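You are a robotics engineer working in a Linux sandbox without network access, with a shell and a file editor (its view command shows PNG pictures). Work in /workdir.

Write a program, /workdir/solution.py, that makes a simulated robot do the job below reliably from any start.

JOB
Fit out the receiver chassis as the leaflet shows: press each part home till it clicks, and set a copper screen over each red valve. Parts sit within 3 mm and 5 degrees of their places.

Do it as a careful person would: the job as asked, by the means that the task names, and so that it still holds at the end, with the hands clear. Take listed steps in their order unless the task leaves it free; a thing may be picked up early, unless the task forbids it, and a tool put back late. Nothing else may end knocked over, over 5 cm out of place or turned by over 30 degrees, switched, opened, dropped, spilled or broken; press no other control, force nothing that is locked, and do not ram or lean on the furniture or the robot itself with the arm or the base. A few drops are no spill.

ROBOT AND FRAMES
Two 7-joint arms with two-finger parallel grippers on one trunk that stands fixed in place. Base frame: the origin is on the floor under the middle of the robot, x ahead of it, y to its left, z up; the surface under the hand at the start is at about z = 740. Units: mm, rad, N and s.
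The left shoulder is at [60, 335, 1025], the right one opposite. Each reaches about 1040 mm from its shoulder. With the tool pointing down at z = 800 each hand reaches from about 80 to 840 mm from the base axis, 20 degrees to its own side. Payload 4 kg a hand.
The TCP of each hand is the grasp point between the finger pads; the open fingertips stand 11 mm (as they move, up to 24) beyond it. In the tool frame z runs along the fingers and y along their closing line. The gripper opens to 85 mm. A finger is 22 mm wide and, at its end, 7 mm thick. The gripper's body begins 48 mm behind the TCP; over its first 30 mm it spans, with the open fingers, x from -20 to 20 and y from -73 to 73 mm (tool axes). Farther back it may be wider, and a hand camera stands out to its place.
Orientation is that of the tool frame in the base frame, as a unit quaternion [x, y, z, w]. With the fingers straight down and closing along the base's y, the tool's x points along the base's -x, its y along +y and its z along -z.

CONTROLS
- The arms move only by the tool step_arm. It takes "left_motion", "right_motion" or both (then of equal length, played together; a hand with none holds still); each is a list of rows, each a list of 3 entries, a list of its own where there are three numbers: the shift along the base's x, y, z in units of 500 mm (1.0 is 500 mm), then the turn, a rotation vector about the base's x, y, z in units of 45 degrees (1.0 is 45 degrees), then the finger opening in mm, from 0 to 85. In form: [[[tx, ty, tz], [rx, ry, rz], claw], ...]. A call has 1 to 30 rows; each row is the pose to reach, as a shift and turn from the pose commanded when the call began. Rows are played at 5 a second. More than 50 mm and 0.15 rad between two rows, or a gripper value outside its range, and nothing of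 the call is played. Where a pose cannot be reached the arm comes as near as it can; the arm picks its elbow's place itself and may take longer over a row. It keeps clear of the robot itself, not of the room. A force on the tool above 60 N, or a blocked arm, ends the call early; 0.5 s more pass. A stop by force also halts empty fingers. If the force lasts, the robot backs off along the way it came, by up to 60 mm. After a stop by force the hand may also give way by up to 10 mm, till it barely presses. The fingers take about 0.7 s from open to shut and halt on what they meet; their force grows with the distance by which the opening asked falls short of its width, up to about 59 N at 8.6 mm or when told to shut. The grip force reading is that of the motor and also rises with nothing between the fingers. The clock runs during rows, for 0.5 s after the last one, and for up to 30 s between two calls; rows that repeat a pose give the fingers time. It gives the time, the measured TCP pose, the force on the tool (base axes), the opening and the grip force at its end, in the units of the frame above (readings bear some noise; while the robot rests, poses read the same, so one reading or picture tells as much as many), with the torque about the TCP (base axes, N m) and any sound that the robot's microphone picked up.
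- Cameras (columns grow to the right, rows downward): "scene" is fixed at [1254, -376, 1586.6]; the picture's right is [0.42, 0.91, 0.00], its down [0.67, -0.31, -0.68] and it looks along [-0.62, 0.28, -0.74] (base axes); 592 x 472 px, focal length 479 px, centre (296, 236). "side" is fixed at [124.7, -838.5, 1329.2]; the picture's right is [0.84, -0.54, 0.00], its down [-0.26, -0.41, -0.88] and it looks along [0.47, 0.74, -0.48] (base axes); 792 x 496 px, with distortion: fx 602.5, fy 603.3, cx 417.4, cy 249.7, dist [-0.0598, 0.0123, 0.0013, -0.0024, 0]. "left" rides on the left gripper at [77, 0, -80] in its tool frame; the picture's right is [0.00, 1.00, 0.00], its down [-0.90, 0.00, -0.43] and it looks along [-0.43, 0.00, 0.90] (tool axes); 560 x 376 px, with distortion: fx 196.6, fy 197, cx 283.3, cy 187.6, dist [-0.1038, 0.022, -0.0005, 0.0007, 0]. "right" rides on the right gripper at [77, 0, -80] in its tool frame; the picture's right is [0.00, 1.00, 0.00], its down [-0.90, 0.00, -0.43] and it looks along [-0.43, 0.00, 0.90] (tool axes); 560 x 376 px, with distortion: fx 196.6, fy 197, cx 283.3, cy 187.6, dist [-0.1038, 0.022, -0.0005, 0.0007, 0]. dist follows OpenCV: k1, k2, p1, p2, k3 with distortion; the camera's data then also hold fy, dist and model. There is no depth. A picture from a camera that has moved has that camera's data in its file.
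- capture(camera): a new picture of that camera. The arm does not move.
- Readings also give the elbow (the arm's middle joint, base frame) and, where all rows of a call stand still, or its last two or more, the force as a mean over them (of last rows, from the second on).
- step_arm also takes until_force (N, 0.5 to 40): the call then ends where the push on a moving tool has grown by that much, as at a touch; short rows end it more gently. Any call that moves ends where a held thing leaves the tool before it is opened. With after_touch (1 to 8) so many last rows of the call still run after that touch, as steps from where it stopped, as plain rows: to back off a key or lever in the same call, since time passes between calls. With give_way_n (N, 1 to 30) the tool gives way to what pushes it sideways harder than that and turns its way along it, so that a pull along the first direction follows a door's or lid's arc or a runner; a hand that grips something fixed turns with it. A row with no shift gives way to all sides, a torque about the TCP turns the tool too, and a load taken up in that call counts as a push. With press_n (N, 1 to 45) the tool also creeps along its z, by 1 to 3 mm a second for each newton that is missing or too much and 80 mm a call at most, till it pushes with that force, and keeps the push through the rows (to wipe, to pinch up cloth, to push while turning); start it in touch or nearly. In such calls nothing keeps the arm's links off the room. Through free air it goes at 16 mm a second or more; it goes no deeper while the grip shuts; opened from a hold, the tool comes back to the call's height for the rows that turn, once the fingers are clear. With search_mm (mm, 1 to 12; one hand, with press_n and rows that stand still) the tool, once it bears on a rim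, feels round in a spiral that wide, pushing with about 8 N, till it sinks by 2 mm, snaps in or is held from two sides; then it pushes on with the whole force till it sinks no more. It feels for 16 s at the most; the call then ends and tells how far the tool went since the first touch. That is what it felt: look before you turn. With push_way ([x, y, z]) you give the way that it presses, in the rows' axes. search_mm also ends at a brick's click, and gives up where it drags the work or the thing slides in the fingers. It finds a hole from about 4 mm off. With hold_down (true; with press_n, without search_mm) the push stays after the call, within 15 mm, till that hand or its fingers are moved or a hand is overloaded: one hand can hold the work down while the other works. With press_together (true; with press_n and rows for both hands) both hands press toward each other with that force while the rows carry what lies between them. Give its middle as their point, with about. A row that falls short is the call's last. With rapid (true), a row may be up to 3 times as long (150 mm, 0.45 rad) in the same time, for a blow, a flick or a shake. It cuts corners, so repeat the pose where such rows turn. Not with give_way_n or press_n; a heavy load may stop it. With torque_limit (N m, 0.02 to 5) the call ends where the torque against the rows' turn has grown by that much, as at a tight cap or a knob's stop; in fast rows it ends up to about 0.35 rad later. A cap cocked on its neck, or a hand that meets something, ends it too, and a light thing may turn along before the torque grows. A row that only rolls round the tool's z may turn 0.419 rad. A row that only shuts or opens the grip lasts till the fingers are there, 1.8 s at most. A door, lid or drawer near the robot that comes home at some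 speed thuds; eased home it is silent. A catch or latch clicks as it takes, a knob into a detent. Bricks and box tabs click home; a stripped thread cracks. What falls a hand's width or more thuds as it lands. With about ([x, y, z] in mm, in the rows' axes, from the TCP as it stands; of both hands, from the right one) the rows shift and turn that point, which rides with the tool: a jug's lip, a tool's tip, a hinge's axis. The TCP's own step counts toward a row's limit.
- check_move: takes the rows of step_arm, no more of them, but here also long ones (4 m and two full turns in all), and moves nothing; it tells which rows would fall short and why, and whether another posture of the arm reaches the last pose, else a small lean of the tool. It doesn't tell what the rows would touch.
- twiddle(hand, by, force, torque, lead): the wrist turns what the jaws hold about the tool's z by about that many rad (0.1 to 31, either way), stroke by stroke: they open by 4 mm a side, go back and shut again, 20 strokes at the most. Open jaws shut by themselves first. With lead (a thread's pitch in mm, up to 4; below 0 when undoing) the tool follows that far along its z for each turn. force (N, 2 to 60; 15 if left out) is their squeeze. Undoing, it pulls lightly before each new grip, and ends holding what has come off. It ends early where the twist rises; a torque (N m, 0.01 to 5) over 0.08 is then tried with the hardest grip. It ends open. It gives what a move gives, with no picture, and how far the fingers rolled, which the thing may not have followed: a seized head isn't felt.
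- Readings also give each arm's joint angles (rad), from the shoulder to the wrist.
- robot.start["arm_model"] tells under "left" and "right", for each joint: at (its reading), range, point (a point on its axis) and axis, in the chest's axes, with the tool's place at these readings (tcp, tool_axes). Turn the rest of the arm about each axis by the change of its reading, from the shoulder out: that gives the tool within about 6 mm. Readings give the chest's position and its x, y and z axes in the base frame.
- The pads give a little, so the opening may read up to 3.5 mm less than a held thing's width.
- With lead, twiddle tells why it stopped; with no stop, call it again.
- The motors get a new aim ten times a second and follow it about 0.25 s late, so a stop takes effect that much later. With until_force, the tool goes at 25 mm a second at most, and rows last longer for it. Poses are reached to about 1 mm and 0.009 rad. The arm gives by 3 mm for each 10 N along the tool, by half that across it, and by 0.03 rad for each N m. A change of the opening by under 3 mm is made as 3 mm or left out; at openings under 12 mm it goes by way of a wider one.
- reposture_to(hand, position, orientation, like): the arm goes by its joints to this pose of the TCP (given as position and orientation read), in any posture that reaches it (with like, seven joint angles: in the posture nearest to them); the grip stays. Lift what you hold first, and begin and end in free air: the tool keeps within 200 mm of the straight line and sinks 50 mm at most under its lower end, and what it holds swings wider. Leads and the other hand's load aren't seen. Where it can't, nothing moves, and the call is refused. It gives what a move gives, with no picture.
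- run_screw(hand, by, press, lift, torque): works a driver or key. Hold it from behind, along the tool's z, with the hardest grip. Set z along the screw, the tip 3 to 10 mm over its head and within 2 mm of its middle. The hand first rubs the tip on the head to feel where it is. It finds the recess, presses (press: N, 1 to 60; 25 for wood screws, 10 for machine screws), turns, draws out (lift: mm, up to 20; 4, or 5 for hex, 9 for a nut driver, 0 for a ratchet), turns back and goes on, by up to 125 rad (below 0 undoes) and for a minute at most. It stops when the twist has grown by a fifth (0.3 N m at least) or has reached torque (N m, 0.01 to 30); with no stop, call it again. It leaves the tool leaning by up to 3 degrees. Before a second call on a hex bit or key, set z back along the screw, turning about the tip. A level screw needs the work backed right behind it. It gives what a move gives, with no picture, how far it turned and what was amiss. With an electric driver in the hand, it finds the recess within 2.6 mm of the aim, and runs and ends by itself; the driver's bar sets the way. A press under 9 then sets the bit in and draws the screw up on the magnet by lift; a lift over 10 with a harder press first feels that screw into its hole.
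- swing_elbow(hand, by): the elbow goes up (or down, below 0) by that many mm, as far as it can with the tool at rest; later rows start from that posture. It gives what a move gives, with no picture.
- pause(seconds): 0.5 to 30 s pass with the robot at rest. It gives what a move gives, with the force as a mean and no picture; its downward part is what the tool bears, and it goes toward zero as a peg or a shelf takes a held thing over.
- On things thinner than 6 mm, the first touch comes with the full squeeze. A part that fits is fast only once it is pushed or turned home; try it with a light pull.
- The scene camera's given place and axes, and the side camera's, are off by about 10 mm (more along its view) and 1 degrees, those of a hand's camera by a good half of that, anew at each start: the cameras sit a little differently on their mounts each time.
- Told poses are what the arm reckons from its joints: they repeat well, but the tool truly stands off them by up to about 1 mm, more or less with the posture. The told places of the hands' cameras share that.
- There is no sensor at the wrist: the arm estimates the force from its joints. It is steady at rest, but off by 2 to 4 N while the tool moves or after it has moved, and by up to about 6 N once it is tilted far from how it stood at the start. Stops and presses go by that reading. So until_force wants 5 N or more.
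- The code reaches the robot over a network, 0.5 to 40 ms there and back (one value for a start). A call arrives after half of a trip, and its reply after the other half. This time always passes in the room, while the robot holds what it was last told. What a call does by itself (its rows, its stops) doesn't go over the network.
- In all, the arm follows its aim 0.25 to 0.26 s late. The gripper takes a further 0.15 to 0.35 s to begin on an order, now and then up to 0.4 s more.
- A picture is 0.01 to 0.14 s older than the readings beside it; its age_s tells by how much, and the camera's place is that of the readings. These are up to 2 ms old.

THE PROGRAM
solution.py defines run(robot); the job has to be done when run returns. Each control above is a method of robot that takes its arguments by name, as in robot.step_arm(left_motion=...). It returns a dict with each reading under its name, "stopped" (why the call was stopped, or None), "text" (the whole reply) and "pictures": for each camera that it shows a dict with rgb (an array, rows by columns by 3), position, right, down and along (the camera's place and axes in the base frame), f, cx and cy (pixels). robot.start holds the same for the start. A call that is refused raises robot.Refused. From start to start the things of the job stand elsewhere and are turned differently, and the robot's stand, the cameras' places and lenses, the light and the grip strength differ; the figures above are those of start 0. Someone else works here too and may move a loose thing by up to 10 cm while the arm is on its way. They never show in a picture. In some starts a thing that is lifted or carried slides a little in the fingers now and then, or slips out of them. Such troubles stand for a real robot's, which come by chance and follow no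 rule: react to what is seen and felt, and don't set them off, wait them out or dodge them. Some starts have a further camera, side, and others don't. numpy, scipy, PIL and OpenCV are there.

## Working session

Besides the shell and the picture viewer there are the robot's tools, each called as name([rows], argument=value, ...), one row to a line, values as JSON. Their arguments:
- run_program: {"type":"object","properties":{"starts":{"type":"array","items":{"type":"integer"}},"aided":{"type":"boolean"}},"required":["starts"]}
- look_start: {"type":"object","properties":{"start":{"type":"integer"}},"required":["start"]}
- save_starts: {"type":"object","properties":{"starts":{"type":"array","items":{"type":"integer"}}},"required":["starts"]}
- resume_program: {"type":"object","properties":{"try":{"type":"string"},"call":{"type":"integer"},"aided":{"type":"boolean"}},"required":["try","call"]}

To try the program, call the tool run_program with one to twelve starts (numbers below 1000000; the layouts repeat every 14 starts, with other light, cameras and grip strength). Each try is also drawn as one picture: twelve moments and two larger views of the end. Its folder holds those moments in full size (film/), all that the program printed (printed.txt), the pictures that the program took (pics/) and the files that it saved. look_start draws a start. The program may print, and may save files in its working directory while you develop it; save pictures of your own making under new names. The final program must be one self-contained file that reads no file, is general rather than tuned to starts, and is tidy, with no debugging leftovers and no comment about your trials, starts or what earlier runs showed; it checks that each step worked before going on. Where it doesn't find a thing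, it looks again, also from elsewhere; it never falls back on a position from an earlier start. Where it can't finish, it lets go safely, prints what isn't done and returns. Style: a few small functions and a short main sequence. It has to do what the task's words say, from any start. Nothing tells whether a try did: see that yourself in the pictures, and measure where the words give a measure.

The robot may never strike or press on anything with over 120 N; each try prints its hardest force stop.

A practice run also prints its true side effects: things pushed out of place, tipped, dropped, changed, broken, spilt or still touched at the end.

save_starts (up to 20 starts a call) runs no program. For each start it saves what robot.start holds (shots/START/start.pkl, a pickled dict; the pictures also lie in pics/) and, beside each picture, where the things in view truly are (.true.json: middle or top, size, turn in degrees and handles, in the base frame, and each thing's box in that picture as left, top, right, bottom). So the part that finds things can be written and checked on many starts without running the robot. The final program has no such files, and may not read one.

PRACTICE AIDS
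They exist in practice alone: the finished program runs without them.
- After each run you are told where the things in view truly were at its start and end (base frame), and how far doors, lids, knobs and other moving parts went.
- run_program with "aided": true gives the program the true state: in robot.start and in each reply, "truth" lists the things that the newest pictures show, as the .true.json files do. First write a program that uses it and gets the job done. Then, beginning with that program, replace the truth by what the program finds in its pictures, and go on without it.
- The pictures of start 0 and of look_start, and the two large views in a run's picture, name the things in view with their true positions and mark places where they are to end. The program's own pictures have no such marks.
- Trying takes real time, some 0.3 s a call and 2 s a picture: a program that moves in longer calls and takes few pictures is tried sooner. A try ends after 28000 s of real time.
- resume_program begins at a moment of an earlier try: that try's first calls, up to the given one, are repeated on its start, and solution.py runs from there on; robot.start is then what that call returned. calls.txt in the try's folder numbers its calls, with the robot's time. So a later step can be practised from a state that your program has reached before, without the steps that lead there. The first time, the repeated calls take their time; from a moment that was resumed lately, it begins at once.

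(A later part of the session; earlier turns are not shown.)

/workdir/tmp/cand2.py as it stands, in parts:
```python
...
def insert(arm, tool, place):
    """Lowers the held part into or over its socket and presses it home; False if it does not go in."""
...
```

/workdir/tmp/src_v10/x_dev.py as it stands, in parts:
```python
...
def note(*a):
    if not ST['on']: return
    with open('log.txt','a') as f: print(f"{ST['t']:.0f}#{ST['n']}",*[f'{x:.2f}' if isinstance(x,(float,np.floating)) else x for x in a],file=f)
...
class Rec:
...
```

View /workdir/tmp/a.png

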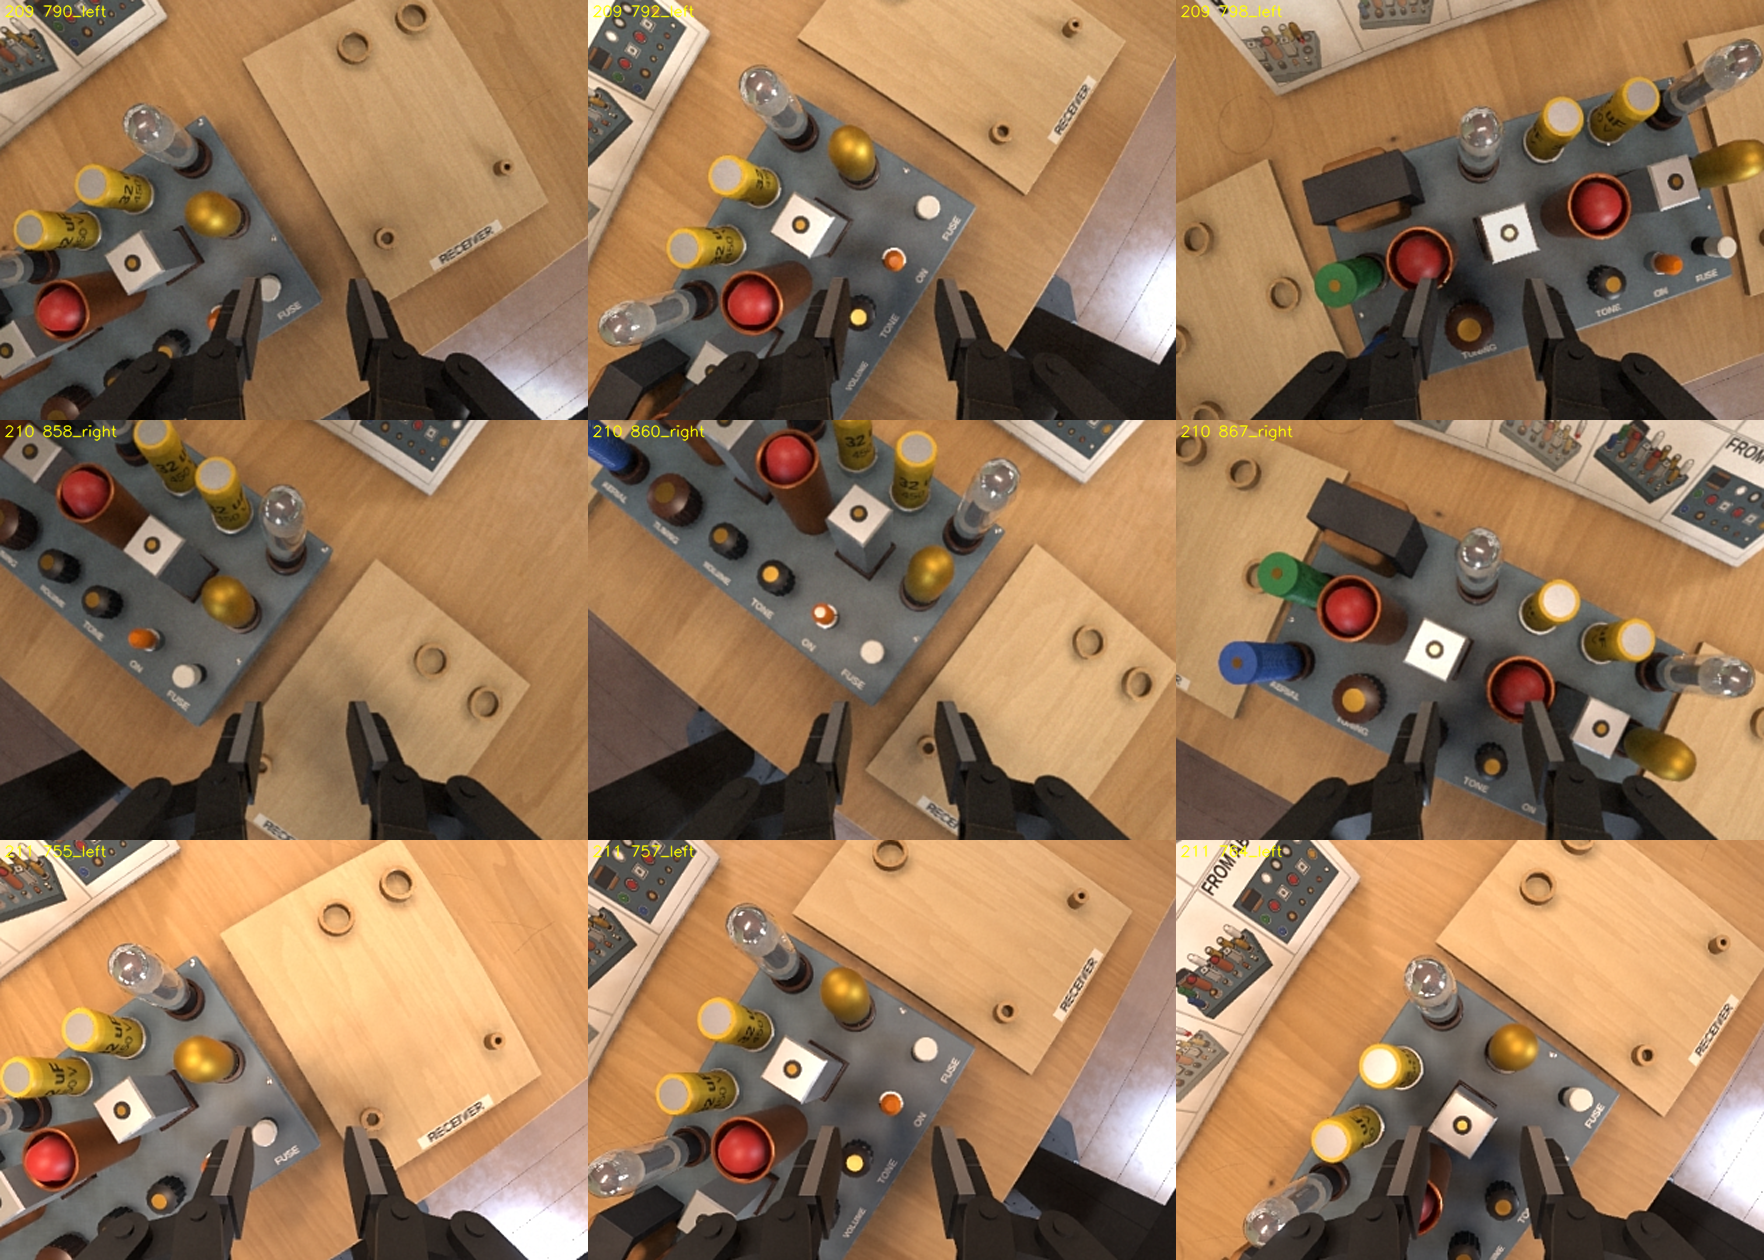

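View /workdir/tmp/b.png

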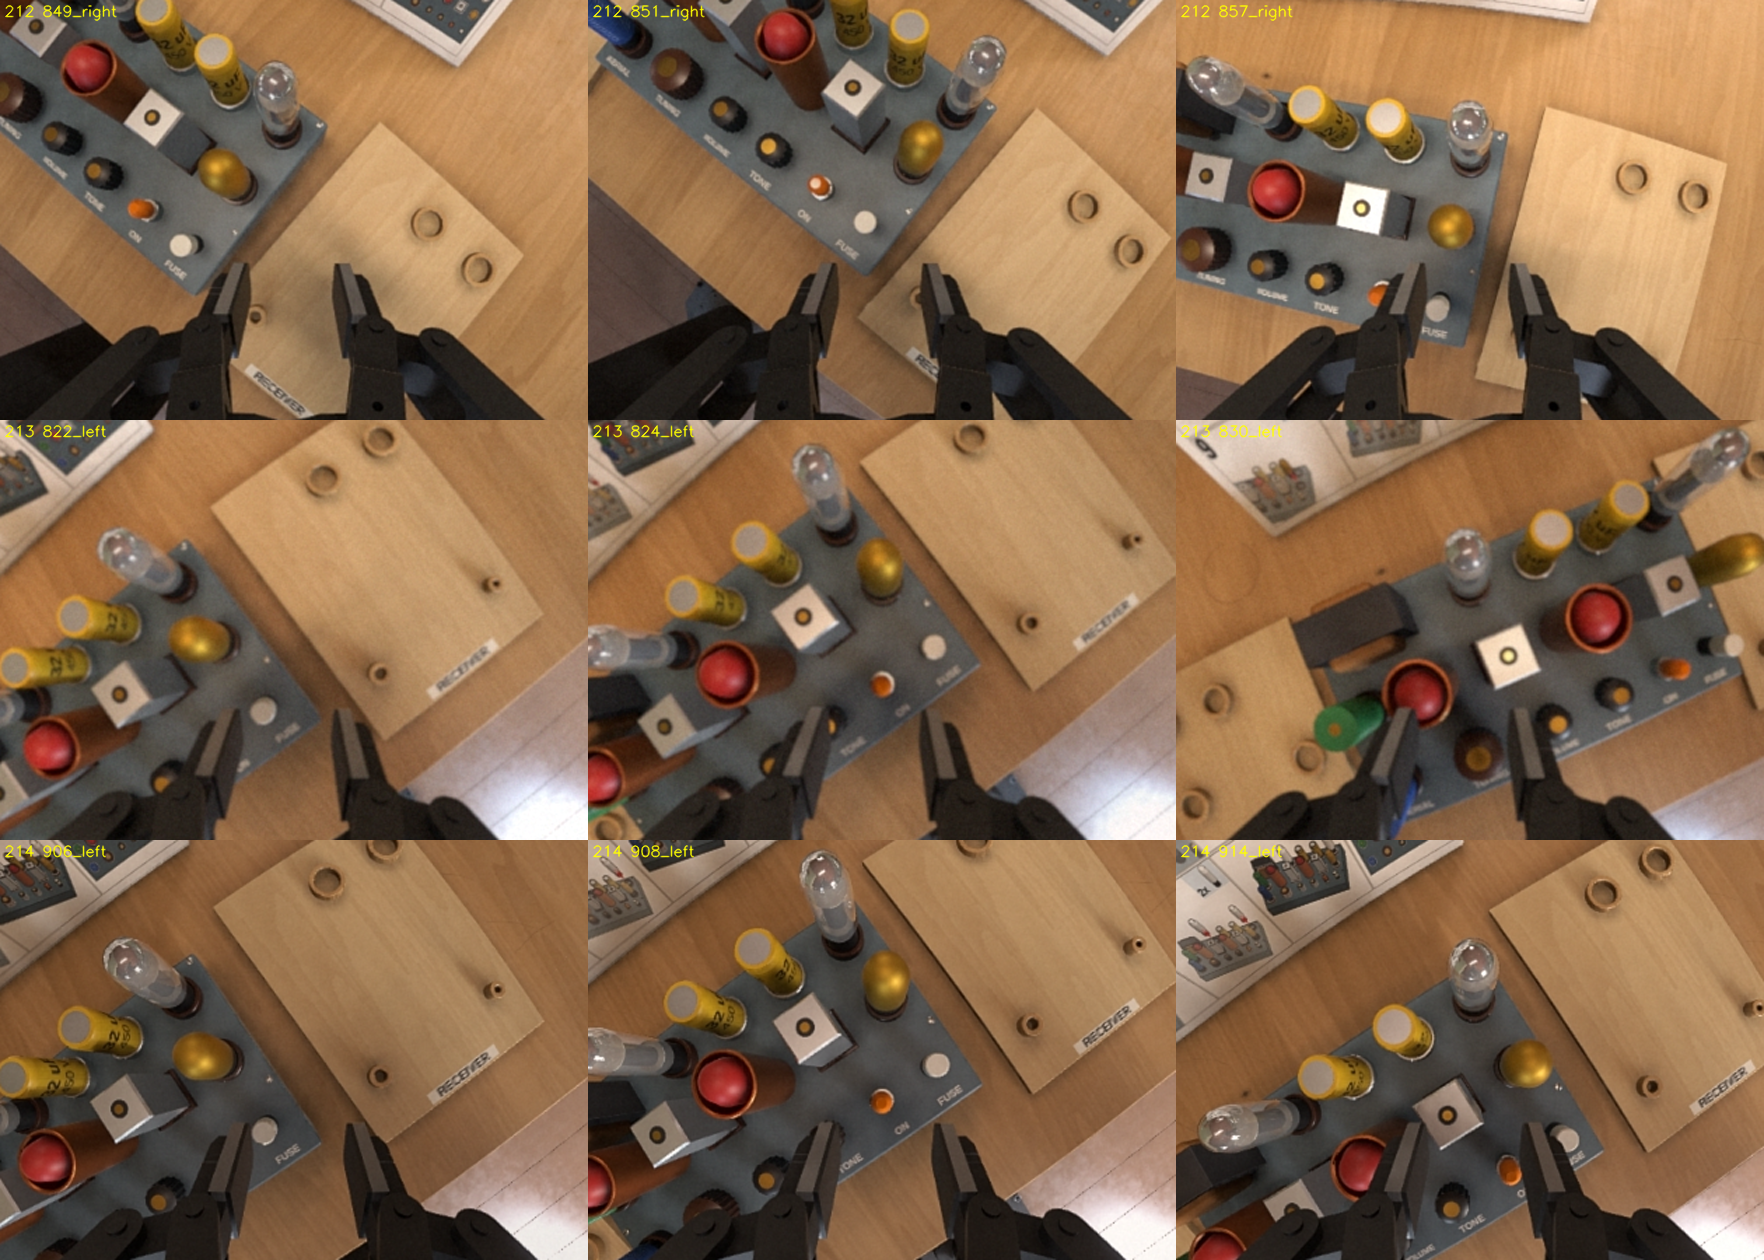

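```bash
cd /workdir && export OMP_NUM_THREADS=1 OPENBLAS_NUM_THREADS=1 && awk '{print $4,$5,$6,$7,$8}' runs/027_start214/calls.txt | sort | uniq -c; cat runs/027_start214/printed.txt; cat cp.py; ls runs/027_start214/pics | sort -n | tr '\n' ' ' | head -c 4000; cat src/d_arm.py src/e_motion.py | head -270
```

```text
    126 capture    
    317 reposture_to    
    422 step_arm    
lamp: the part is not where it was
copper screen: the part did not go in
All parts are fitted.
# python cp.py RUN n1,n2,.. : the program's own captures (1-based, in order)
import sys,glob,cv2,numpy as np
from view import sheet
d=glob.glob('runs/'+sys.argv[1])[0]; F=sorted((f for f in glob.glob(d+'/pics/*.png') if not f.split('/')[-1].startswith('000')),key=lambda f:int(f.split('/')[-1].split('_')[0]))
T=[l.split()[1] for l in open(d+'/calls.txt') if 'capture' in l]
ns=[int(a) for a in sys.argv[2].split(',')]
sheet([cv2.imread(F[n-1])[...,::-1] for n in ns],'tmp/a.png',min(4,len(ns)),labels=[f'{n} {T[n-1]}s' for n in ns])
000_left.json 000_left.png 000_right.json 000_right.png 000_scene.json 000_scene.png 000_side.json 000_side.png 006_left.json 006_left.png 009_left.json 009_left.png 012_left.json 012_left.png 016_left.json 016_left.png 023_left.json 023_left.png 025_left.json 025_left.png 027_left.json 027_left.png 030_left.json 030_left.png 032_left.json 032_left.png 044_right.json 044_right.png 048_right.json 048_right.png 051_right.json 051_right.png 055_right.json 055_right.png 058_right.json 058_right.png 060_right.json 060_right.png 062_right.json 062_right.png 065_right.json 065_right.png 075_left.json 075_left.png 078_left.json 078_left.png 100_left.json 100_left.png 103_left.json 103_left.png 105_left.json 105_left.png 133_left.json 133_left.png 138_left.json 138_left.png 140_left.json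 140_left.png 166_left.json 166_left.png 171_left.json 171_left.png 173_left.json 173_left.png 202_left.json 202_left.png 211_right.json 211_right.png 213_right.json 213_right.png 231_right.json 231_right.png 234_right.json 234_right.png 236_right.json 236_right.png 240_right.json 240_right.png 242_right.json 242_right.png 246_right.json 246_right.png 249_right.json 249_right.png 251_right.json 251_right.png 260_left.json 260_left.png 262_left.json 262_left.png 304_left.json 304_left.png 306_left.json 306_left.png 308_left.json 308_left.png 310_left.json 310_left.png 314_left.json 314_left.png 324_right.json 324_right.png 327_right.json 327_right.png 351_right.json 351_right.png 355_right.json 355_right.png 357_right.json 357_right.png 374_right.json 374_right.png 376_right.json 376_right.png 380_right.json 380_right.png 383_right.json 383_right.png 385_right.json 385_right.png 412_right.json 412_right.png 416_right.json 416_right.png 418_right.json 418_right.png 442_right.json 442_right.png 453_left.json 453_left.png 455_left.json 455_left.png 481_left.json 481_left.png 484_left.json 484_left.png 486_left.json 486_left.png 505_left.json 505_left.png 507_left.json 507_left.png 510_left.json 510_left.png 513_left.json 513_left.png 515_left.json 515_left.png 539_left.json 539_left.png 545_left.json 545_left.png 547_left.json 547_left.png 573_left.json 573_left.png 576_left.json 576_left.png 578_left.json 578_left.png 599_left.json 599_left.png 605_left.json 605_left.png 607_left.json 607_left.png 632_left.json 632_left.png 636_left.json 636_left.png 638_left.json 638_left.png 657_left.json 657_left.png 665_right.json 665_right.png 667_right.json 667_right.png 700_right.json 700_right.png 702_right.json 702_right.png 706_right.json 706_right.png 709_right.json 709_right.png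 711_right.json 711_right.png 713_right.json 713_right.png 716_right.json 716_right.png 719_right.json 719_right.png 721_right.json 721_right.png 744_right.json 744_right.png 749_right.json 749_right.png 751_right.json 751_right.png 775_right.json 775_right.png 778_right.json 778_right.png 780_right.json 780_right.png 800_right.json 800_right.png 802_right.json 802_right.png 805_right.json 805_right.png 809_right.json 809_right.png 811_right.json 811_right.png 836_right.json 836_right.png 842_left.json 842_left.png 844_left.json 844_left.png 861_left.json 861_left.png 865_left.json 865_left.png 868_left.json 868_left.png 871_left.json 871_left.png 873_left.json 873_left.png 898_left.json 898_left.png 900_left.json 900_left.png 902_left.json 902_left.png 904_left.json 904_left.png 906_left.json 906_left.png 908_left.json 908_left.png 910_left.json 910_left.png 912_left.json 912_left.png 914_left.json 914_left.png 917_left.json 917_left.png 919_left.json 919_left.png 921_left.json 921_left.png 923_left.json 923_left.png from c_chassis import *

# ---------------------------------------------------------------------- arms

CUBE = grid([-1, 1], [-1, 1], [-1, 1])
WRIST_BALLS = np.array([[0, 0, -100, 37], [0, 0, -135, 40], [0, 0, -170, 40], [0, 0, -205, 40], [0, 0, -240, 42],
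                        [0, 0, -275, 48], [0, 0, -310, 50], [84, 0, -97, 23], [52, 0, -118, 16], [-42, 0, -105, 20],
                        [57, -38, -157, 20], [57, 0, -157, 20], [57, 38, -157, 20]], float)


def fingertip(opening):
    """How far the fingertips stand beyond the TCP."""
    return np.sqrt(57.5 ** 2 - (opening / 2 - 5.5) ** 2) - 32.8


def gripper_links(opening):
    """The palm and the links of both fingers, each as rows of balls (x, y, z, radius) in the tool frame."""
    y, z = opening / 2, fingertip(opening)
    pad = np.r_[grid([-10.5, 0, 10.5], [y + 0.5, y + 6.5], [z - 0.5], [0.5]),
                grid([-7.5, 0, 7.5], [y + 3.5], z - np.array([5, 12, 20, 30]), [3.5])]
    knuckle, pin = grid([-13, 0, 13], [y + 7.5], [z - 44.5], [7]), grid([-6, 6], [y + 25.5], [z - 51], [8])
    back = np.r_[grid([-5, 5], [y + 9], z - np.array([11, 21, 31]), [4]), grid([-5, 5], [y + 16], [z - 40], [8]), pin]
    outer = np.r_[pin, grid([0], [40 + 0.25 * opening], [-58], [13]), grid([0], [49 + 0.13 * opening], [-80], [14])]
    inner = np.r_[knuckle, grid([-11, 11], [y / 2 + 10], [z / 2 - 62], [9])]
    fingers = [link * [1, side, 1, 1] for link in (pad, back, outer, inner) for side in (1, -1)]
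    return fingers + [grid([-6, 6], [-22, 0, 22], [-68], [21])]


def gripper_balls(opening):
    return np.vstack(gripper_links(opening) + [WRIST_BALLS])


class Arm:
    """One arm with its latest readings, its commanded pose and its camera."""

    def __init__(self, robot, hand):
        self.robot, self.hand, self.clicked, self.carrying = robot, hand, False, False
        self.trim, self.mounts, self.wood = np.zeros(13), [], None
        self.read(robot.start)
        self.aim, self.claw = self.pose, min(float(self.width), 85.)
        self.mount = inv(self.told) @ View(robot.start['pictures'][hand]).told

    def read(self, reply):
        def value(name):
            return np.array(reply[f'{self.hand}_{name}'], float)
        self.told = pose(value('position'), Rotation.from_quat(value('orientation')).as_matrix())
        self.joints, self.force, self.width = value('joint angles'), value('wrist_force'), value('grip_width')
        self.pose, self.stopped = stray(self.hand, self.joints, self.trim[6:]) @ self.told, reply['stopped']
        heard = str(reply.get('heard'))
        if 'snap' in heard or 'pop' in heard:
            self.clicked = heard.rfind('snap') > heard.rfind('pop')

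    @property
    def loaded(self):
        return self.width > self.claw + 3

    def move(self, goal=None, claw=None, step=45., rest=0, **options):
        """A straight move; False if it was stopped."""
        goal = self.aim if goal is None else goal
        self.claw = self.claw if claw is None else float(claw)
        shift = goal[:3, 3] - self.aim[:3, 3]
        twist = Rotation.from_matrix(goal[:3, :3] @ self.aim[:3, :3].T).as_rotvec()
        count = int(max(min(norm(shift) / step, 29 - rest), norm(shift) / 48, norm(twist) / 0.14)) + 1
        shares = np.minimum(np.arange(1, count + rest + 1) / count, 1)
        rows = [[list(s * shift / 500), list(s * twist * 4 / np.pi), self.claw] for s in shares]
        self.read(self.robot.step_arm(**{self.hand + '_motion': rows}, **options))
        self.aim = self.pose if self.stopped or 'press_n' in options else goal
        return not self.stopped

    def swing(self, joints, goal=None, splits=4):
        """A move along the straight line in joint space, in short legs; False if it was stopped or refused."""
        path = forward(self.hand, np.linspace(self.joints, joints, 9))
        goal, tcp = path[-1] if goal is None else goal, path[:, :3, 3]
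        far = (np.abs(joints - self.joints) * [1, 1, 1, 1, 0.7, 0.7, 0.2]).max()
        bow, sag = norm(tcp - np.linspace(tcp[0], tcp[-1], 9)).max(), tcp[[0, -1], 2].min() - tcp[:, 2].min()
        if splits == 0 or (far < 1.1 and bow < 110 and sag < 30):
            told = inv(stray(self.hand, joints, self.trim[6:])) @ goal
            try:
                self.read(self.robot.reposture_to(hand=self.hand, position=list(told[:3, 3]), like=list(joints),
                                                  orientation=list(Rotation.from_matrix(told[:3, :3]).as_quat())))
                self.aim = self.pose if self.stopped else goal
                return not self.stopped
            except self.robot.Refused:
                if splits == 0 or far < 0.3:
                    return False
        return self.swing((self.joints + joints) / 2, None, splits - 1) and self.swing(joints, goal, splits - 1)

    def look(self):
        """A picture of the hand's camera."""
        view = View(self.robot.capture(camera=self.hand)['pictures'][self.hand])
        self.mounts.append(inv(self.told) @ view.told)
        self.mount = np.median(self.mounts, 0)
        view.hand, view.joints, view.mount, view.opening = self.hand, self.joints, self.mount, float(self.width)
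        return mask_gripper(view.correct(self.trim))


def mask_gripper(view):
    view.clear[:] = 1
    for link in gripper_links(view.opening):
        corners = (link[:, None, :3] + link[:, None, 3:] * CUBE * 0.75).reshape(-1, 3)
        view.cover(view.clear, apply(view.tool, corners), 0, rim=2)
    return view
from d_arm import *

# ------------------------------------------------------ obstacles and travel
# An obstacle is an upright prism: x, y, yaw, half length, half width, corner radius, top, slope of the top.

SWIVELS = np.array([-0.3, 0.1, 0.5, 0.9, 1.3])
LONGEST_REACH = 726.


def prism(T, x, y, top, half=(0, 0), radius=0., slope=0.):
    """An obstacle given in the level frame T."""
    at = point(T, [x, y, top])
    return [at[0], at[1], heading(T[:3, 0]), *half, radius, at[2], slope]


def distances(points, prisms):
    """Signed distance from each point to each prism."""
    x, y, yaw, half_x, half_y, radius, top, slope = np.asarray(prisms, np.float32).T
    px, py, pz = np.moveaxis(np.asarray(points, np.float32)[..., None, :], -1, 0)
    u, v = (px - x) * np.cos(yaw) + (py - y) * np.sin(yaw), (py - y) * np.cos(yaw) - (px - x) * np.sin(yaw)
    a, b = np.abs(u) - half_x, np.abs(v) - half_y
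    beside = np.sqrt(np.maximum(a, 0) ** 2 + np.maximum(b, 0) ** 2) + np.minimum(np.maximum(a, b), 0) - radius
    above = (pz - top - slope * np.clip(u, -half_x, half_x)) / np.sqrt(1 + slope ** 2)
    return np.sqrt(np.maximum(beside, 0) ** 2 + np.maximum(above, 0) ** 2) + np.minimum(np.maximum(beside, above), 0)


def gaps_to(T, balls, prisms, enough=40.):
    """For each prism, its least gap to the balls as each of the poses T carries them."""
    centres = apply(T.reshape(-1, 4, 4), balls[:, :3])
    gaps = np.full((len(prisms), len(centres)), enough)
    for gap, obstacle in zip(gaps, np.asarray(prisms)):
        extent = np.hypot(obstacle[3], obstacle[4]) + obstacle[5] + enough + balls[:, 3]
        near = ((centres[..., 2] < obstacle[6] + abs(obstacle[7]) * obstacle[3] + enough + balls[:, 3])
                & (np.abs(centres[..., 0] - obstacle[0]) < extent) & (np.abs(centres[..., 1] - obstacle[1]) < extent))
        rows, columns = np.nonzero(near)
        np.minimum.at(gap, rows, distances(centres[rows, columns], [obstacle])[:, 0] - balls[columns, 3])
    return gaps.reshape((len(prisms),) + T.shape[:-2])


def clearance(T, balls, prisms, enough=40.):
    return gaps_to(T, balls, prisms, enough).min(0)


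def postures(hand, T, lift=0.):
    """Joint angles for each pose and swivel that serve up to lift mm higher, and their cost (inf: none)."""
    T = T[..., None, :, :]
    low, high = inverse(hand, T, SWIVELS), inverse(hand, raised(T, lift), SWIVELS)
    reach = np.maximum(*[norm(point(P, [0, 0, -HAND]) - shoulder(hand)) for P in (T, raised(T, lift))])
    room = np.minimum(joint_room(low), joint_room(high))
    cost = (np.maximum(0.45 - room, 0) * 6 + np.maximum(reach - 705, 0) * 0.05 + np.abs(SWIVELS - 0.5) * 0.4)
    return high, np.where((room > 0.17) & (reach < LONGEST_REACH) & (np.abs(high - low).max(-1) < 0.9), cost, np.inf)


def route_is_free(hand, route, balls, prisms, margin=20):
    """Whether the hand keeps well clear of all things, or at least gains room as it leaves the ends of the route."""
    path = np.vstack([np.linspace(a, b, 40) for a, b in zip(route, route[1:])])
    tools = forward(hand, path)
    gaps, tcp = gaps_to(tools, balls, prisms), tools[:, :3, 3]
    needed = np.min([gaps[:, [k]] - 2 + 0.1 * np.maximum(norm(tcp - tcp[k]) - 40, 0) for k in (0, -1)], 0)
    return joint_room(path[1:]).min() > min(0, joint_room(path[0])) and (gaps > np.minimum(needed, margin)).all()


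def routes(start, end):
    """Ways through joint space, the lowest first."""
    yield [start, end]
    for lift in (0.08, 0.16, 0.28, 0.45):
        for fold in (0., 0.5):
            up = np.array([0, -lift - fold / 2, 0, fold, 0, 0, 0])
            yield [start, (start + end) / 2 + up, end]
            yield [start, start + up, end + up, end]


def thinned(hand, path, slack):
    """The stops of a joint path that are needed to keep the tool near it."""
    shortcut = forward(hand, np.linspace(path[0], path[-1], 100))[:, :3, 3]
    misses = norm(forward(hand, path)[:, None, :3, 3] - shortcut).min(1)
    k = misses.argmax()
    return [path[0], path[-1]] if misses[k] < slack else thinned(hand, path[:k + 1], slack)[:-1] + thinned(hand, path[k:], slack)


def low_route(hand, start, end, inward, balls, prisms):
    """A way from above the start to above the end, first of all inward, and no higher than need be; None if there is none."""
    share, lifts = np.linspace(0, 1, 41)[:, None], np.arange(-80, 250, 5.)
    line = start + share * (end - start)
    tools = forward(hand, line)
    tcp = tools[:, :3, 3]
    tcp[:] = tcp[0] + share * (tcp[-1] - tcp[0]) + inward * (1 - share) * (1 - np.exp(-12 * share))
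    reach = point(raised(tools, 40), [0, 0, -HAND]) - shoulder(hand)
    tcp -= unit(reach * [1, 1, 0]) * 1.1 * np.maximum(norm(reach) - max(700, *norm(reach[[0, -1]])), 0)[:, None]
    along = np.r_[0, np.cumsum(norm(np.diff(tcp[:, :2], axis=0)) + 2)]
    bottom = (apply(tools, balls[:, :3])[..., 2] - balls[:, 3]).min(1)
    clear = clearance(raised(tools[:, None], lifts), balls, prisms, 15.) > 14
    lift = np.maximum(lifts[clear.argmax(1)], np.minimum(TABLE + 45, bottom[0] + 0.6 * along) - bottom)
    lift[[0, -1]] = np.maximum(lift[[0, -1]], 0)
    height = (tcp[:, 2] + lift - 1.2 * np.maximum(np.abs(along - along[:, None]) - 10, 0)).max(1)
    tcp[:, 2] = np.minimum(np.maximum.accumulate(height), np.maximum.accumulate(height[::-1])[::-1])
    path = np.array([polish(hand, tool, joints) for tool, joints in zip(tools, line)])
    if clear.any(1).all() and norm(forward(hand, path)[:, :3, 3] - tcp).max() < 3 and np.abs(np.diff(path, axis=0)).max() < 0.5:
        ways = thinned(hand, path, 8), thinned(hand, path, 3)
        return next((route for route in ways if route_is_free(hand, route, balls, prisms, 6)), None)
    return None


def follow(arm, route, goal):
    """Goes along a route through joint space; False if that was stopped or refused."""
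    arm.stopped = None
    return all(arm.swing(via) for via in route[1:-1]) and arm.swing(route[-1], goal)


def travel(arm, choices, balls, prisms):
    """Takes the hand through free air to the first choice (tool pose, joints) that it can get to; False if to none."""
    for goal, joints in choices:
        route = next((route for route in routes(arm.joints, polish(arm.hand, goal, joints))
                      if route_is_free(arm.hand, route, balls, prisms)), None)
        note('  no route', goal[:3, 3]) if route is None else None  # dev
        if route and follow(arm, route, goal):
            return True
        if route and arm.stopped:
            break
    return False


def easiest(tools, joints, cost):
    """The choices of tool pose and joints that cost least."""
    return [(tools[k], joints[k, s]) for k, s in zip(*np.unravel_index(np.argsort(cost, None)[:5], cost.shape)) if cost[k, s] < np.inf]


def go_look(arm, spot, distance, prisms, yaw=None, slant=0, aside=0 * UP):
    """A picture of a spot, not behind the fingers, from as near to the slant (0: straight down) as can be; None if out of reach."""
    outward = heading(spot - shoulder(arm.hand))
    roll, lean, side, further = grid(np.radians([-50, -25, 0, 25, 50]) if yaw is None else [yaw], np.radians(np.arange(0, 50, 8)),
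                                     np.radians([0, -60, 60]), [0, 20]).T
    along = level(outward + side) * np.sin(lean)[:, None] - UP * np.cos(lean)[:, None]
    cameras = pose(spot + aside - (distance + further[:, None]) * along, axes(along, level(outward + roll - np.pi / 2)))
    tools = cameras @ inv(arm.mount)
    balls = gripper_balls(arm.claw)
    joints, cost = postures(arm.hand, tools)
    unwanted = 4 * np.abs(lean - np.radians(slant)) + further / 40 + np.maximum(-cameras[:, :3, 1] @ aside, 0) / 20
    cost = cost + 0.5 * np.abs(joints - arm.joints).max(-1) + unwanted[:, None]
    cost[clearance(tools, balls, prisms) < 15] = np.inf
    return arm.look() if travel(arm, easiest(tools, joints, cost), balls, prisms) else None


def rest_pose(hand):
    return pose([300, 480 * SIDE[hand], 1040], axes([0.35, 0.2 * SIDE[hand], -1], [1, 0, 0]))


def park(arm, prisms):
    goal = rest_pose(arm.hand)
    if norm(arm.pose[:3, 3] - goal[:3, 3]) < 20:
        return True
    tools = goal @ pose(R=turn_z(np.radians([0, 60, -60, 110, -110])))
    joints, cost = postures(arm.hand, tools)
    return travel(arm, easiest(tools, joints, cost + np.abs(joints - arm.joints).max(-1)), gripper_balls(arm.claw), prisms)
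```

View /workdir/runs/027_start214/film.png

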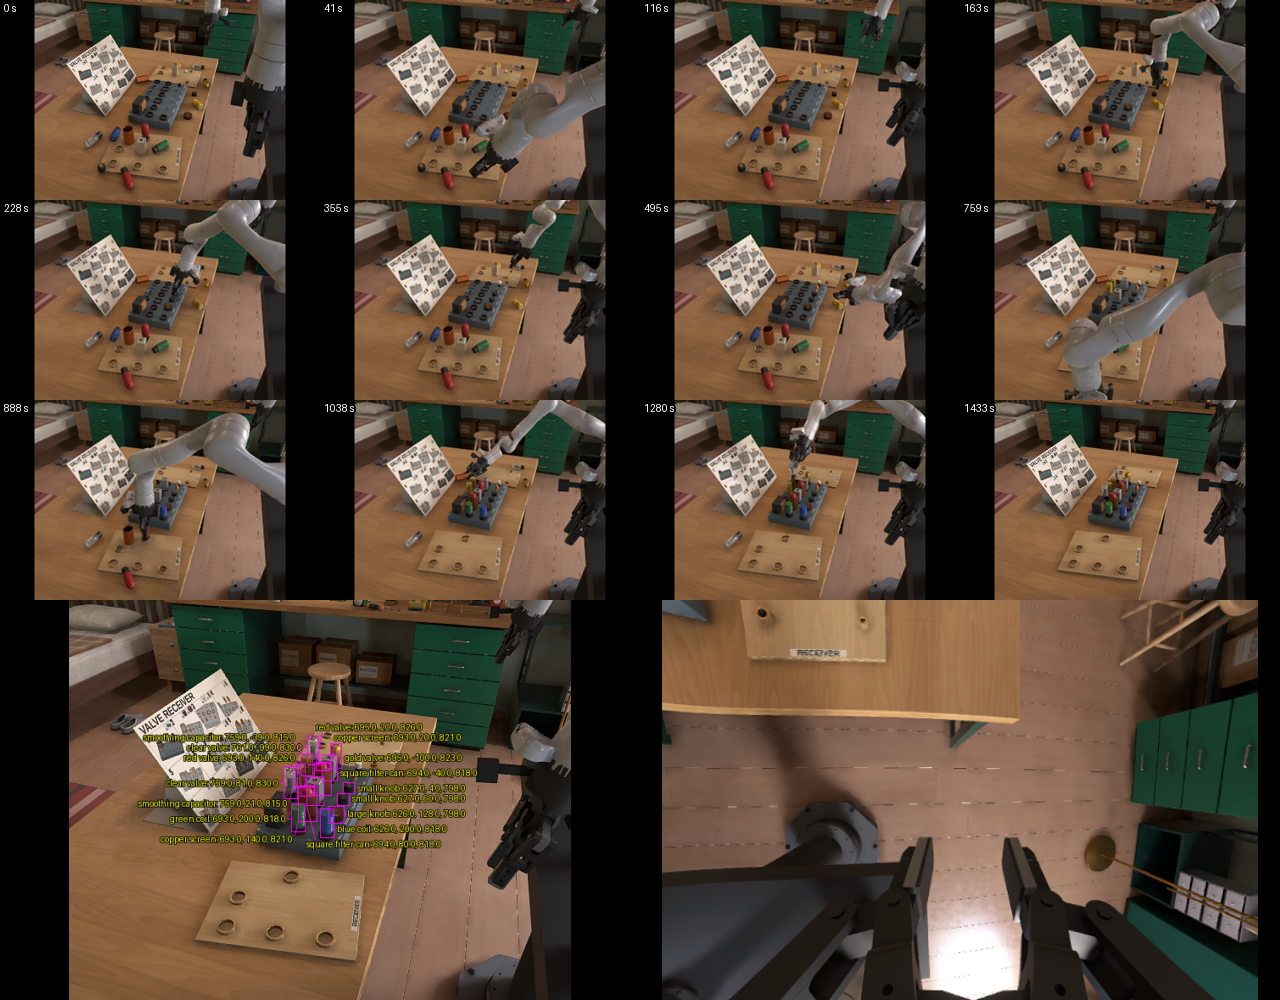

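```bash
cd /workdir && cmp solution.py tmp/cand2.py && cat src/x_dev.py && cat > solution.py <<'E'
import os
os.environ['OMP_NUM_THREADS']=os.environ['OPENBLAS_NUM_THREADS']='1'
import sys; sys.path.insert(0,'/workdir/src')
import k_act, x_dev, traceback, cv2
cv2.setNumThreads(1)
def run(robot):
    try: k_act.run(x_dev.Rec(robot))
    except Exception: x_dev.note(traceback.format_exc()); print('crashed')
E
```

```text
import time,pickle,numpy as np
np.set_printoptions(suppress=True,precision=1,linewidth=200)
ST={'t':0,'n':0,'truth':None,'on':False}
NAMES={'smoothing capacitor':'capacitor','square filter can':'square can'}
def only(k): ST['place']=k; return ST.get('only') is None or k in ST['only']
def spoil(arm,part,tool):
    from a_geometry import pose,turn,level,point
    if ST.get('spoil') and 'valve' in part.kind.name and part.kind.name not in ST['spoil']:
        ST['spoil'].append(part.kind.name); foot=pose(tool[:3,3])
        arm.move(foot@pose(R=turn(0.14*level(np.array(np.random.uniform(0,6.28)))))@np.linalg.inv(foot)@arm.aim,step=2); note('  SPOILED',arm.force)
def drop(arm,part,route):
    from k_act import forward,follow,pose,unit,Mishap
    key=(part.kind.name,ST.get('place'))
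    if key in ST.setdefault('dropped',[]) or np.random.rand()>ST.get('drop',0): return
    ST['dropped'].append(key); route=np.array(route); t=np.r_[0,np.cumsum(np.abs(np.diff(route,axis=0)).max(1))]
    at=lambda u:np.array([np.interp(u,t,route[:,i]) for i in range(7)]); u=np.random.uniform(.02,.95)*t[-1]
    if not follow(arm,[route[0]]+[r for r,x in zip(route[1:],t[1:]) if x<u-.02]+[at(u)],None): raise Mishap('real slip')
    d=forward(arm.hand,at(u+.12))[:3,3]-arm.pose[:3,3]; d[2]=max(d[2],0); claw=arm.claw
    note('  TEST DROP',u/t[-1],arm.pose[:3,3],d); arm.move(pose(d)@arm.aim,claw=arm.width+8,step=max(np.linalg.norm(d)/3.5,1),rest=1); arm.move(claw=claw,rest=1)
    raise Mishap('test drop')
def note(*a):
    if not ST['on']: return
    with open('log.txt','a') as f: print(f"{ST['t']:.0f}#{ST['n']}",*[f'{x:.2f}' if isinstance(x,(float,np.floating)) else x for x in a],file=f)
def keep(tag,kind,T,views,**k):
    if not ST['on']: return
    with open('fits.pkl','ab') as f: pickle.dump(dict(tag=tag,t=ST['t'],kind=kind and kind.name,T=T,views=[(v.number,v.pose,v.tool,v.opening,v.hand,getattr(v,'wood',None)) for v in views],joints=[v.joints for v in views],**k),f)
def truth_of(kind,T,local=False):
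    ts=[t for t in ST['truth'] or [] if NAMES.get(t['name'],t['name'])==kind.name]
    if not ts: return ''
    m=T[:3,:3]@kind.middle+T[:3,3]; t=min(ts,key=lambda t:np.linalg.norm(t['centre']-m)); d=np.array(t['centre'])-m
    return f"| true {d@T[:3,:3] if local else d} tilt {t['tilt']}"
class Rec:
    def __init__(s,robot): s.r=robot; s.start=robot.start; s.Refused=robot.Refused; ST['on']=True; s.k=0; s.last=robot.start
    def __getattr__(s,n):
        def f(**k):
            ST['n']+=1
            try: r=getattr(s.r,n)(**k)
            except s.Refused as e: note('REFUSED',n,str(e)[:200],s.joints(k),np.array(k.get('like',[0])).round(2).tolist()); raise
            if n=='capture':
                p=r['pictures'][k['camera']]; p['number']=s.k; p['joints']=s.last[k['camera']+'_joint angles']; p['hand']=k['camera']; p['t']=ST['t']; p['width']=s.last[k['camera']+'_grip_width']; s.k+=1; ST['truth']=r.get('truth')
                with open('pics.pkl','ab') as f: pickle.dump((p,r.get('truth')),f)
            else:
                before=s.joints(k); ST['t']=r['time_s']; s.last=r
                if r['stopped'] and not ('search_mm' in k or 'until_force' in k and 'left the tool' not in r['stopped'] and 'limit' not in r['stopped'] and 'blocked' not in r['stopped']): note('STOP',n,r['stopped'][:110],before,s.joints(k),np.array(k.get('like',[0])).round(2).tolist())
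            if r.get('heard') and r['heard']!='snap': note('HEARD',r['heard'])
            if 'short' in r['text'] : note('SHORT',[l for l in r['text'].split('\n') if 'short' in l][0][:200])
            return r
        return f
    def joints(s,k): return s.last[k.get('hand','left' if 'left_motion' in k else 'right')+'_joint angles']
```

run_program(starts=[214,207,215,216], aided=true)

```text
start 214: the program ran to its end; ended at 1303 s after 788 calls; force stops 0; side effects: none; picture: runs/028_start214/film.png
truly, at the start (base frame, mm): copper screen middle [727.0, 353.0, 785.0], turned 43.0 degrees; copper screen middle [870.0, -144.0, 761.0], turned 132.0 degrees; green coil middle [589.0, 352.0, 763.0], turned 146.0 degrees; blue coil middle [796.0, 342.0, 763.0], turned -173.0 degrees; red valve middle [654.0, 528.0, 758.0], turned 42.0 degrees; red valve middle [667.0, 316.0, 790.0], turned -80.0 degrees; gold valve middle [494.0, -232.0, 755.0], turned -75.0 degrees; clear valve middle [875.0, 397.0, 755.0], turned -102.0 degrees; clear valve middle [581.0, -437.0, 755.0], turned -177.0 degrees; square filter can middle [655.0, 390.0, 782.0], turned -80.0 degrees; square filter can middle [701.0, -283.0, 782.0], turned -88.0 degrees; smoothing capacitor middle [502.0, 0.0, 755.0], turned 137.0 degrees; smoothing capacitor middle [717.0, -410.0, 759.0], turned -26.0 degrees; large knob middle [530.0, 104.0, 751.0], turned 178.0 degrees; small knob middle [763.0, 516.0, 759.0], turned -100.0 degrees; small knob middle [538.0, -102.0, 751.0], turned -142.0 degrees
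truly, at the end (base frame, mm): copper screen middle [693.0, 140.0, 821.0], turned 45.0 degrees; copper screen middle [692.0, 20.0, 821.0], turned -11.0 degrees; green coil middle [692.0, 200.0, 818.0], turned 116.0 degrees; blue coil middle [625.0, 200.0, 818.0], turned -174.0 degrees; red valve middle [692.0, 20.0, 826.0], turned -105.0 degrees; red valve middle [692.0, 140.0, 826.0], turned -96.0 degrees; gold valve middle [691.0, -100.0, 823.0], turned -76.0 degrees; clear valve middle [757.0, -100.0, 830.0], turned -165.0 degrees; clear valve middle [757.0, 80.0, 830.0], turned -115.0 degrees; square filter can middle [692.0, -40.0, 818.0], turned 0.0 degrees; square filter can middle [692.0, 80.0, 818.0], turned -180.0 degrees; smoothing capacitor middle [757.0, 20.0, 815.0], turned -105.0 degrees; smoothing capacitor middle [757.0, -40.0, 815.0], turned -109.0 degrees; large knob middle [625.0, 128.0, 798.0], turned 177.0 degrees; small knob middle [625.0, 4.0, 798.0], turned -173.0 degrees; small knob middle [625.0, 60.0, 798.0], turned -116.0 degrees
lamp: the fingers did not close on the part
clear valve: the part is not where it was
All parts are fitted.

start 207: the program ran to its end; ended at 1504 s after 886 calls; force stops 0; side effects: none; picture: runs/028_start207/film.png
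truly, at the start (base frame, mm): copper screen middle [698.0, 326.0, 785.0], turned -52.0 degrees; copper screen middle [817.0, -112.0, 777.0], turned -30.0 degrees; green coil middle [799.0, 157.0, 755.0], turned -101.0 degrees; blue coil middle [792.0, 508.0, 755.0], turned 2.0 degrees; red valve middle [765.0, 384.0, 763.0], turned 97.0 degrees; red valve middle [627.0, 300.0, 790.0], turned -90.0 degrees; gold valve middle [493.0, -143.0, 758.0], turned -178.0 degrees; clear valve middle [605.0, 536.0, 755.0], turned -168.0 degrees; clear valve middle [807.0, -199.0, 758.0], turned 0.0 degrees; square filter can middle [627.0, 375.0, 782.0], turned -90.0 degrees; square filter can middle [627.0, -275.0, 782.0], turned -90.0 degrees; smoothing capacitor middle [482.0, -202.0, 763.0], turned 63.0 degrees; smoothing capacitor middle [583.0, -272.0, 763.0], turned -23.0 degrees; large knob middle [497.0, 551.0, 751.0], turned 102.0 degrees; small knob middle [493.0, 212.0, 751.0], turned 122.0 degrees; small knob middle [464.0, -80.0, 751.0], turned -153.0 degrees
truly, at the end (base frame, mm): copper screen middle [641.0, 140.0, 821.0], turned -35.0 degrees; copper screen middle [642.0, 19.0, 821.0], turned -3.0 degrees; green coil middle [642.0, 200.0, 818.0], turned 94.0 degrees; blue coil middle [575.0, 200.0, 818.0], turned -91.0 degrees; red valve middle [642.0, 20.0, 826.0], turned -166.0 degrees; red valve middle [642.0, 139.0, 826.0], turned -105.0 degrees; gold valve middle [642.0, -100.0, 823.0], turned -155.0 degrees; clear valve middle [707.0, -101.0, 830.0], turned 171.0 degrees; clear valve middle [707.0, 79.0, 830.0], turned 168.0 degrees; square filter can middle [642.0, -40.0, 818.0], turned -180.0 degrees; square filter can middle [642.0, 80.0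, 818.0], turned -90.0 degrees; smoothing capacitor middle [707.0, 19.0, 815.0], turned 144.0 degrees; smoothing capacitor middle [707.0, -41.0, 815.0], turned -76.0 degrees; large knob middle [575.0, 128.0, 798.0], turned 92.0 degrees; small knob middle [575.0, 4.0, 798.0], turned 91.0 degrees; small knob middle [575.0, 60.0, 798.0], turned -139.0 degrees
large knob: the fingers did not close on the part
capacitor: the part did not go in
clear valve: the part is not where it was
All parts are fitted.

start 215: the program ran to its end; ended at 1678 s after 948 calls; force stops 0; side effects: none; picture: runs/028_start215/film.png
truly, at the start (base frame, mm): copper screen middle [439.0, 304.0, 777.0], turned 176.0 degrees; copper screen middle [511.0, -167.0, 785.0], turned -1.0 degrees; green coil middle [848.0, 272.0, 755.0], turned -164.0 degrees; blue coil middle [460.0, 74.0, 755.0], turned 75.0 degrees; red valve middle [768.0, 357.0, 763.0], turned 96.0 degrees; red valve middle [627.0, 300.0, 790.0], turned -90.0 degrees; gold valve middle [581.0, -212.0, 764.0], turned 37.0 degrees; clear valve middle [737.0, 418.0, 763.0], turned -169.0 degrees; clear valve middle [479.0, -106.0, 755.0], turned 147.0 degrees; square filter can middle [627.0, 375.0, 782.0], turned -90.0 degrees; square filter can middle [627.0, -275.0, 782.0], turned -90.0 degrees; smoothing capacitor middle [846.0, -144.0, 755.0], turned 53.0 degrees; smoothing capacitor middle [517.0, -294.0, 763.0], turned -79.0 degrees; large knob middle [480.0, 218.0, 751.0], turned -34.0 degrees; small knob middle [565.0, 455.0, 759.0], turned 28.0 degrees; small knob middle [497.0, -424.0, 751.0], turned 24.0 degrees
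truly, at the end (base frame, mm): copper screen middle [642.0, 140.0, 821.0], turned 133.0 degrees; copper screen middle [641.0, 20.0, 821.0], turned 16.0 degrees; green coil middle [642.0, 200.0, 818.0], turned 167.0 degrees; blue coil middle [575.0, 200.0, 818.0], turned 45.0 degrees; red valve middle [643.0, 20.0, 826.0], turned -175.0 degrees; red valve middle [642.0, 140.0, 826.0], turned -101.0 degrees; gold valve middle [642.0, -100.0, 823.0], turned 156.0 degrees; clear valve middle [707.0, -101.0, 830.0], turned 105.0 degrees; clear valve middle [707.0, 80.0, 830.0], turned 134.0 degrees; square filter can middle [642.0, -40.0, 818.0], turned -90.0 degrees; square filter can middle [642.0, 80.0, 818.0], turned 0.0 degrees; smoothing capacitor middle [707.0, 20.0, 815.0], turned -84.0 degrees; smoothing capacitor middle [707.0, -40.0, 815.0], turned -85.0 degrees; large knob middle [575.0, 128.0, 798.0], turned -33.0 degrees; small knob middle [575.0, 4.0, 798.0], turned -49.0 degrees; small knob middle [575.0, 60.0, 798.0], turned 68.0 degrees
square can: the hand did not get there
clear valve: the part is not where it was
clear valve: the part is not where it was
All parts are fitted.

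start 216: the program ran to its end; ended at 1119 s after 673 calls; force stops 0; side effects: none; picture: runs/028_start216/film.png
truly, at the start (base frame, mm): copper screen middle [468.0, 300.0, 785.0], turned -100.0 degrees; copper screen middle [466.0, -54.0, 777.0], turned -16.0 degrees; green coil middle [571.0, 448.0, 763.0], turned -165.0 degrees; blue coil middle [425.0, 461.0, 755.0], turned 133.0 degrees; red valve middle [533.0, 547.0, 755.0], turned -65.0 degrees; red valve middle [612.0, 291.0, 790.0], turned -92.0 degrees; gold valve middle [713.0, -178.0, 764.0], turned 113.0 degrees; clear valve middle [822.0, 308.0, 756.0], turned 118.0 degrees; clear valve middle [420.0, -197.0, 755.0], turned -121.0 degrees; square filter can middle [615.0, 365.0, 782.0], turned -92.0 degrees; square filter can middle [628.0, -271.0, 782.0], turned -87.0 degrees; smoothing capacitor middle [483.0, -336.0, 763.0], turned -146.0 degrees; smoothing capacitor middle [611.0, -213.0, 763.0], turned -43.0 degrees; large knob middle [817.0, 467.0, 751.0], turned -104.0 degrees; small knob middle [484.0, 17.0, 751.0], turned 79.0 degrees; small knob middle [595.0, -454.0, 751.0], turned -24.0 degrees
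truly, at the end (base frame, mm): copper screen middle [641.0, 140.0, 821.0], turned -132.0 degrees; copper screen middle [642.0, 20.0, 821.0], turned -23.0 degrees; green coil middle [642.0, 200.0, 818.0], turned 124.0 degrees; blue coil middle [575.0, 200.0, 818.0], turned 174.0 degrees; red valve middle [642.0, 20.0, 826.0], turned 179.0 degrees; red valve middle [642.0, 139.0, 826.0], turned -88.0 degrees; gold valve middle [642.0, -100.0, 823.0], turned -90.0 degrees; clear valve middle [707.0, -100.0, 830.0], turned -121.0 degrees; clear valve middle [707.0, 80.0, 830.0], turned -45.0 degrees; square filter can middle [642.0, -40.0, 818.0], turned -90.0 degrees; square filter can middle [642.0, 80.0, 818.0], turned -90.0 degrees; smoothing capacitor middle [707.0, 20.0, 815.0], turned 110.0 degrees; smoothing capacitor middle [707.0, -40.0, 815.0], turned -101.0 degrees; large knob middle [575.0, 128.0, 798.0], turned -179.0 degrees; small knob middle [575.0, 60.0, 798.0], turned 92.0 degrees; small knob middle [575.0, 4.0, 798.0], turned 51.0 degrees
All parts are fitted.
```

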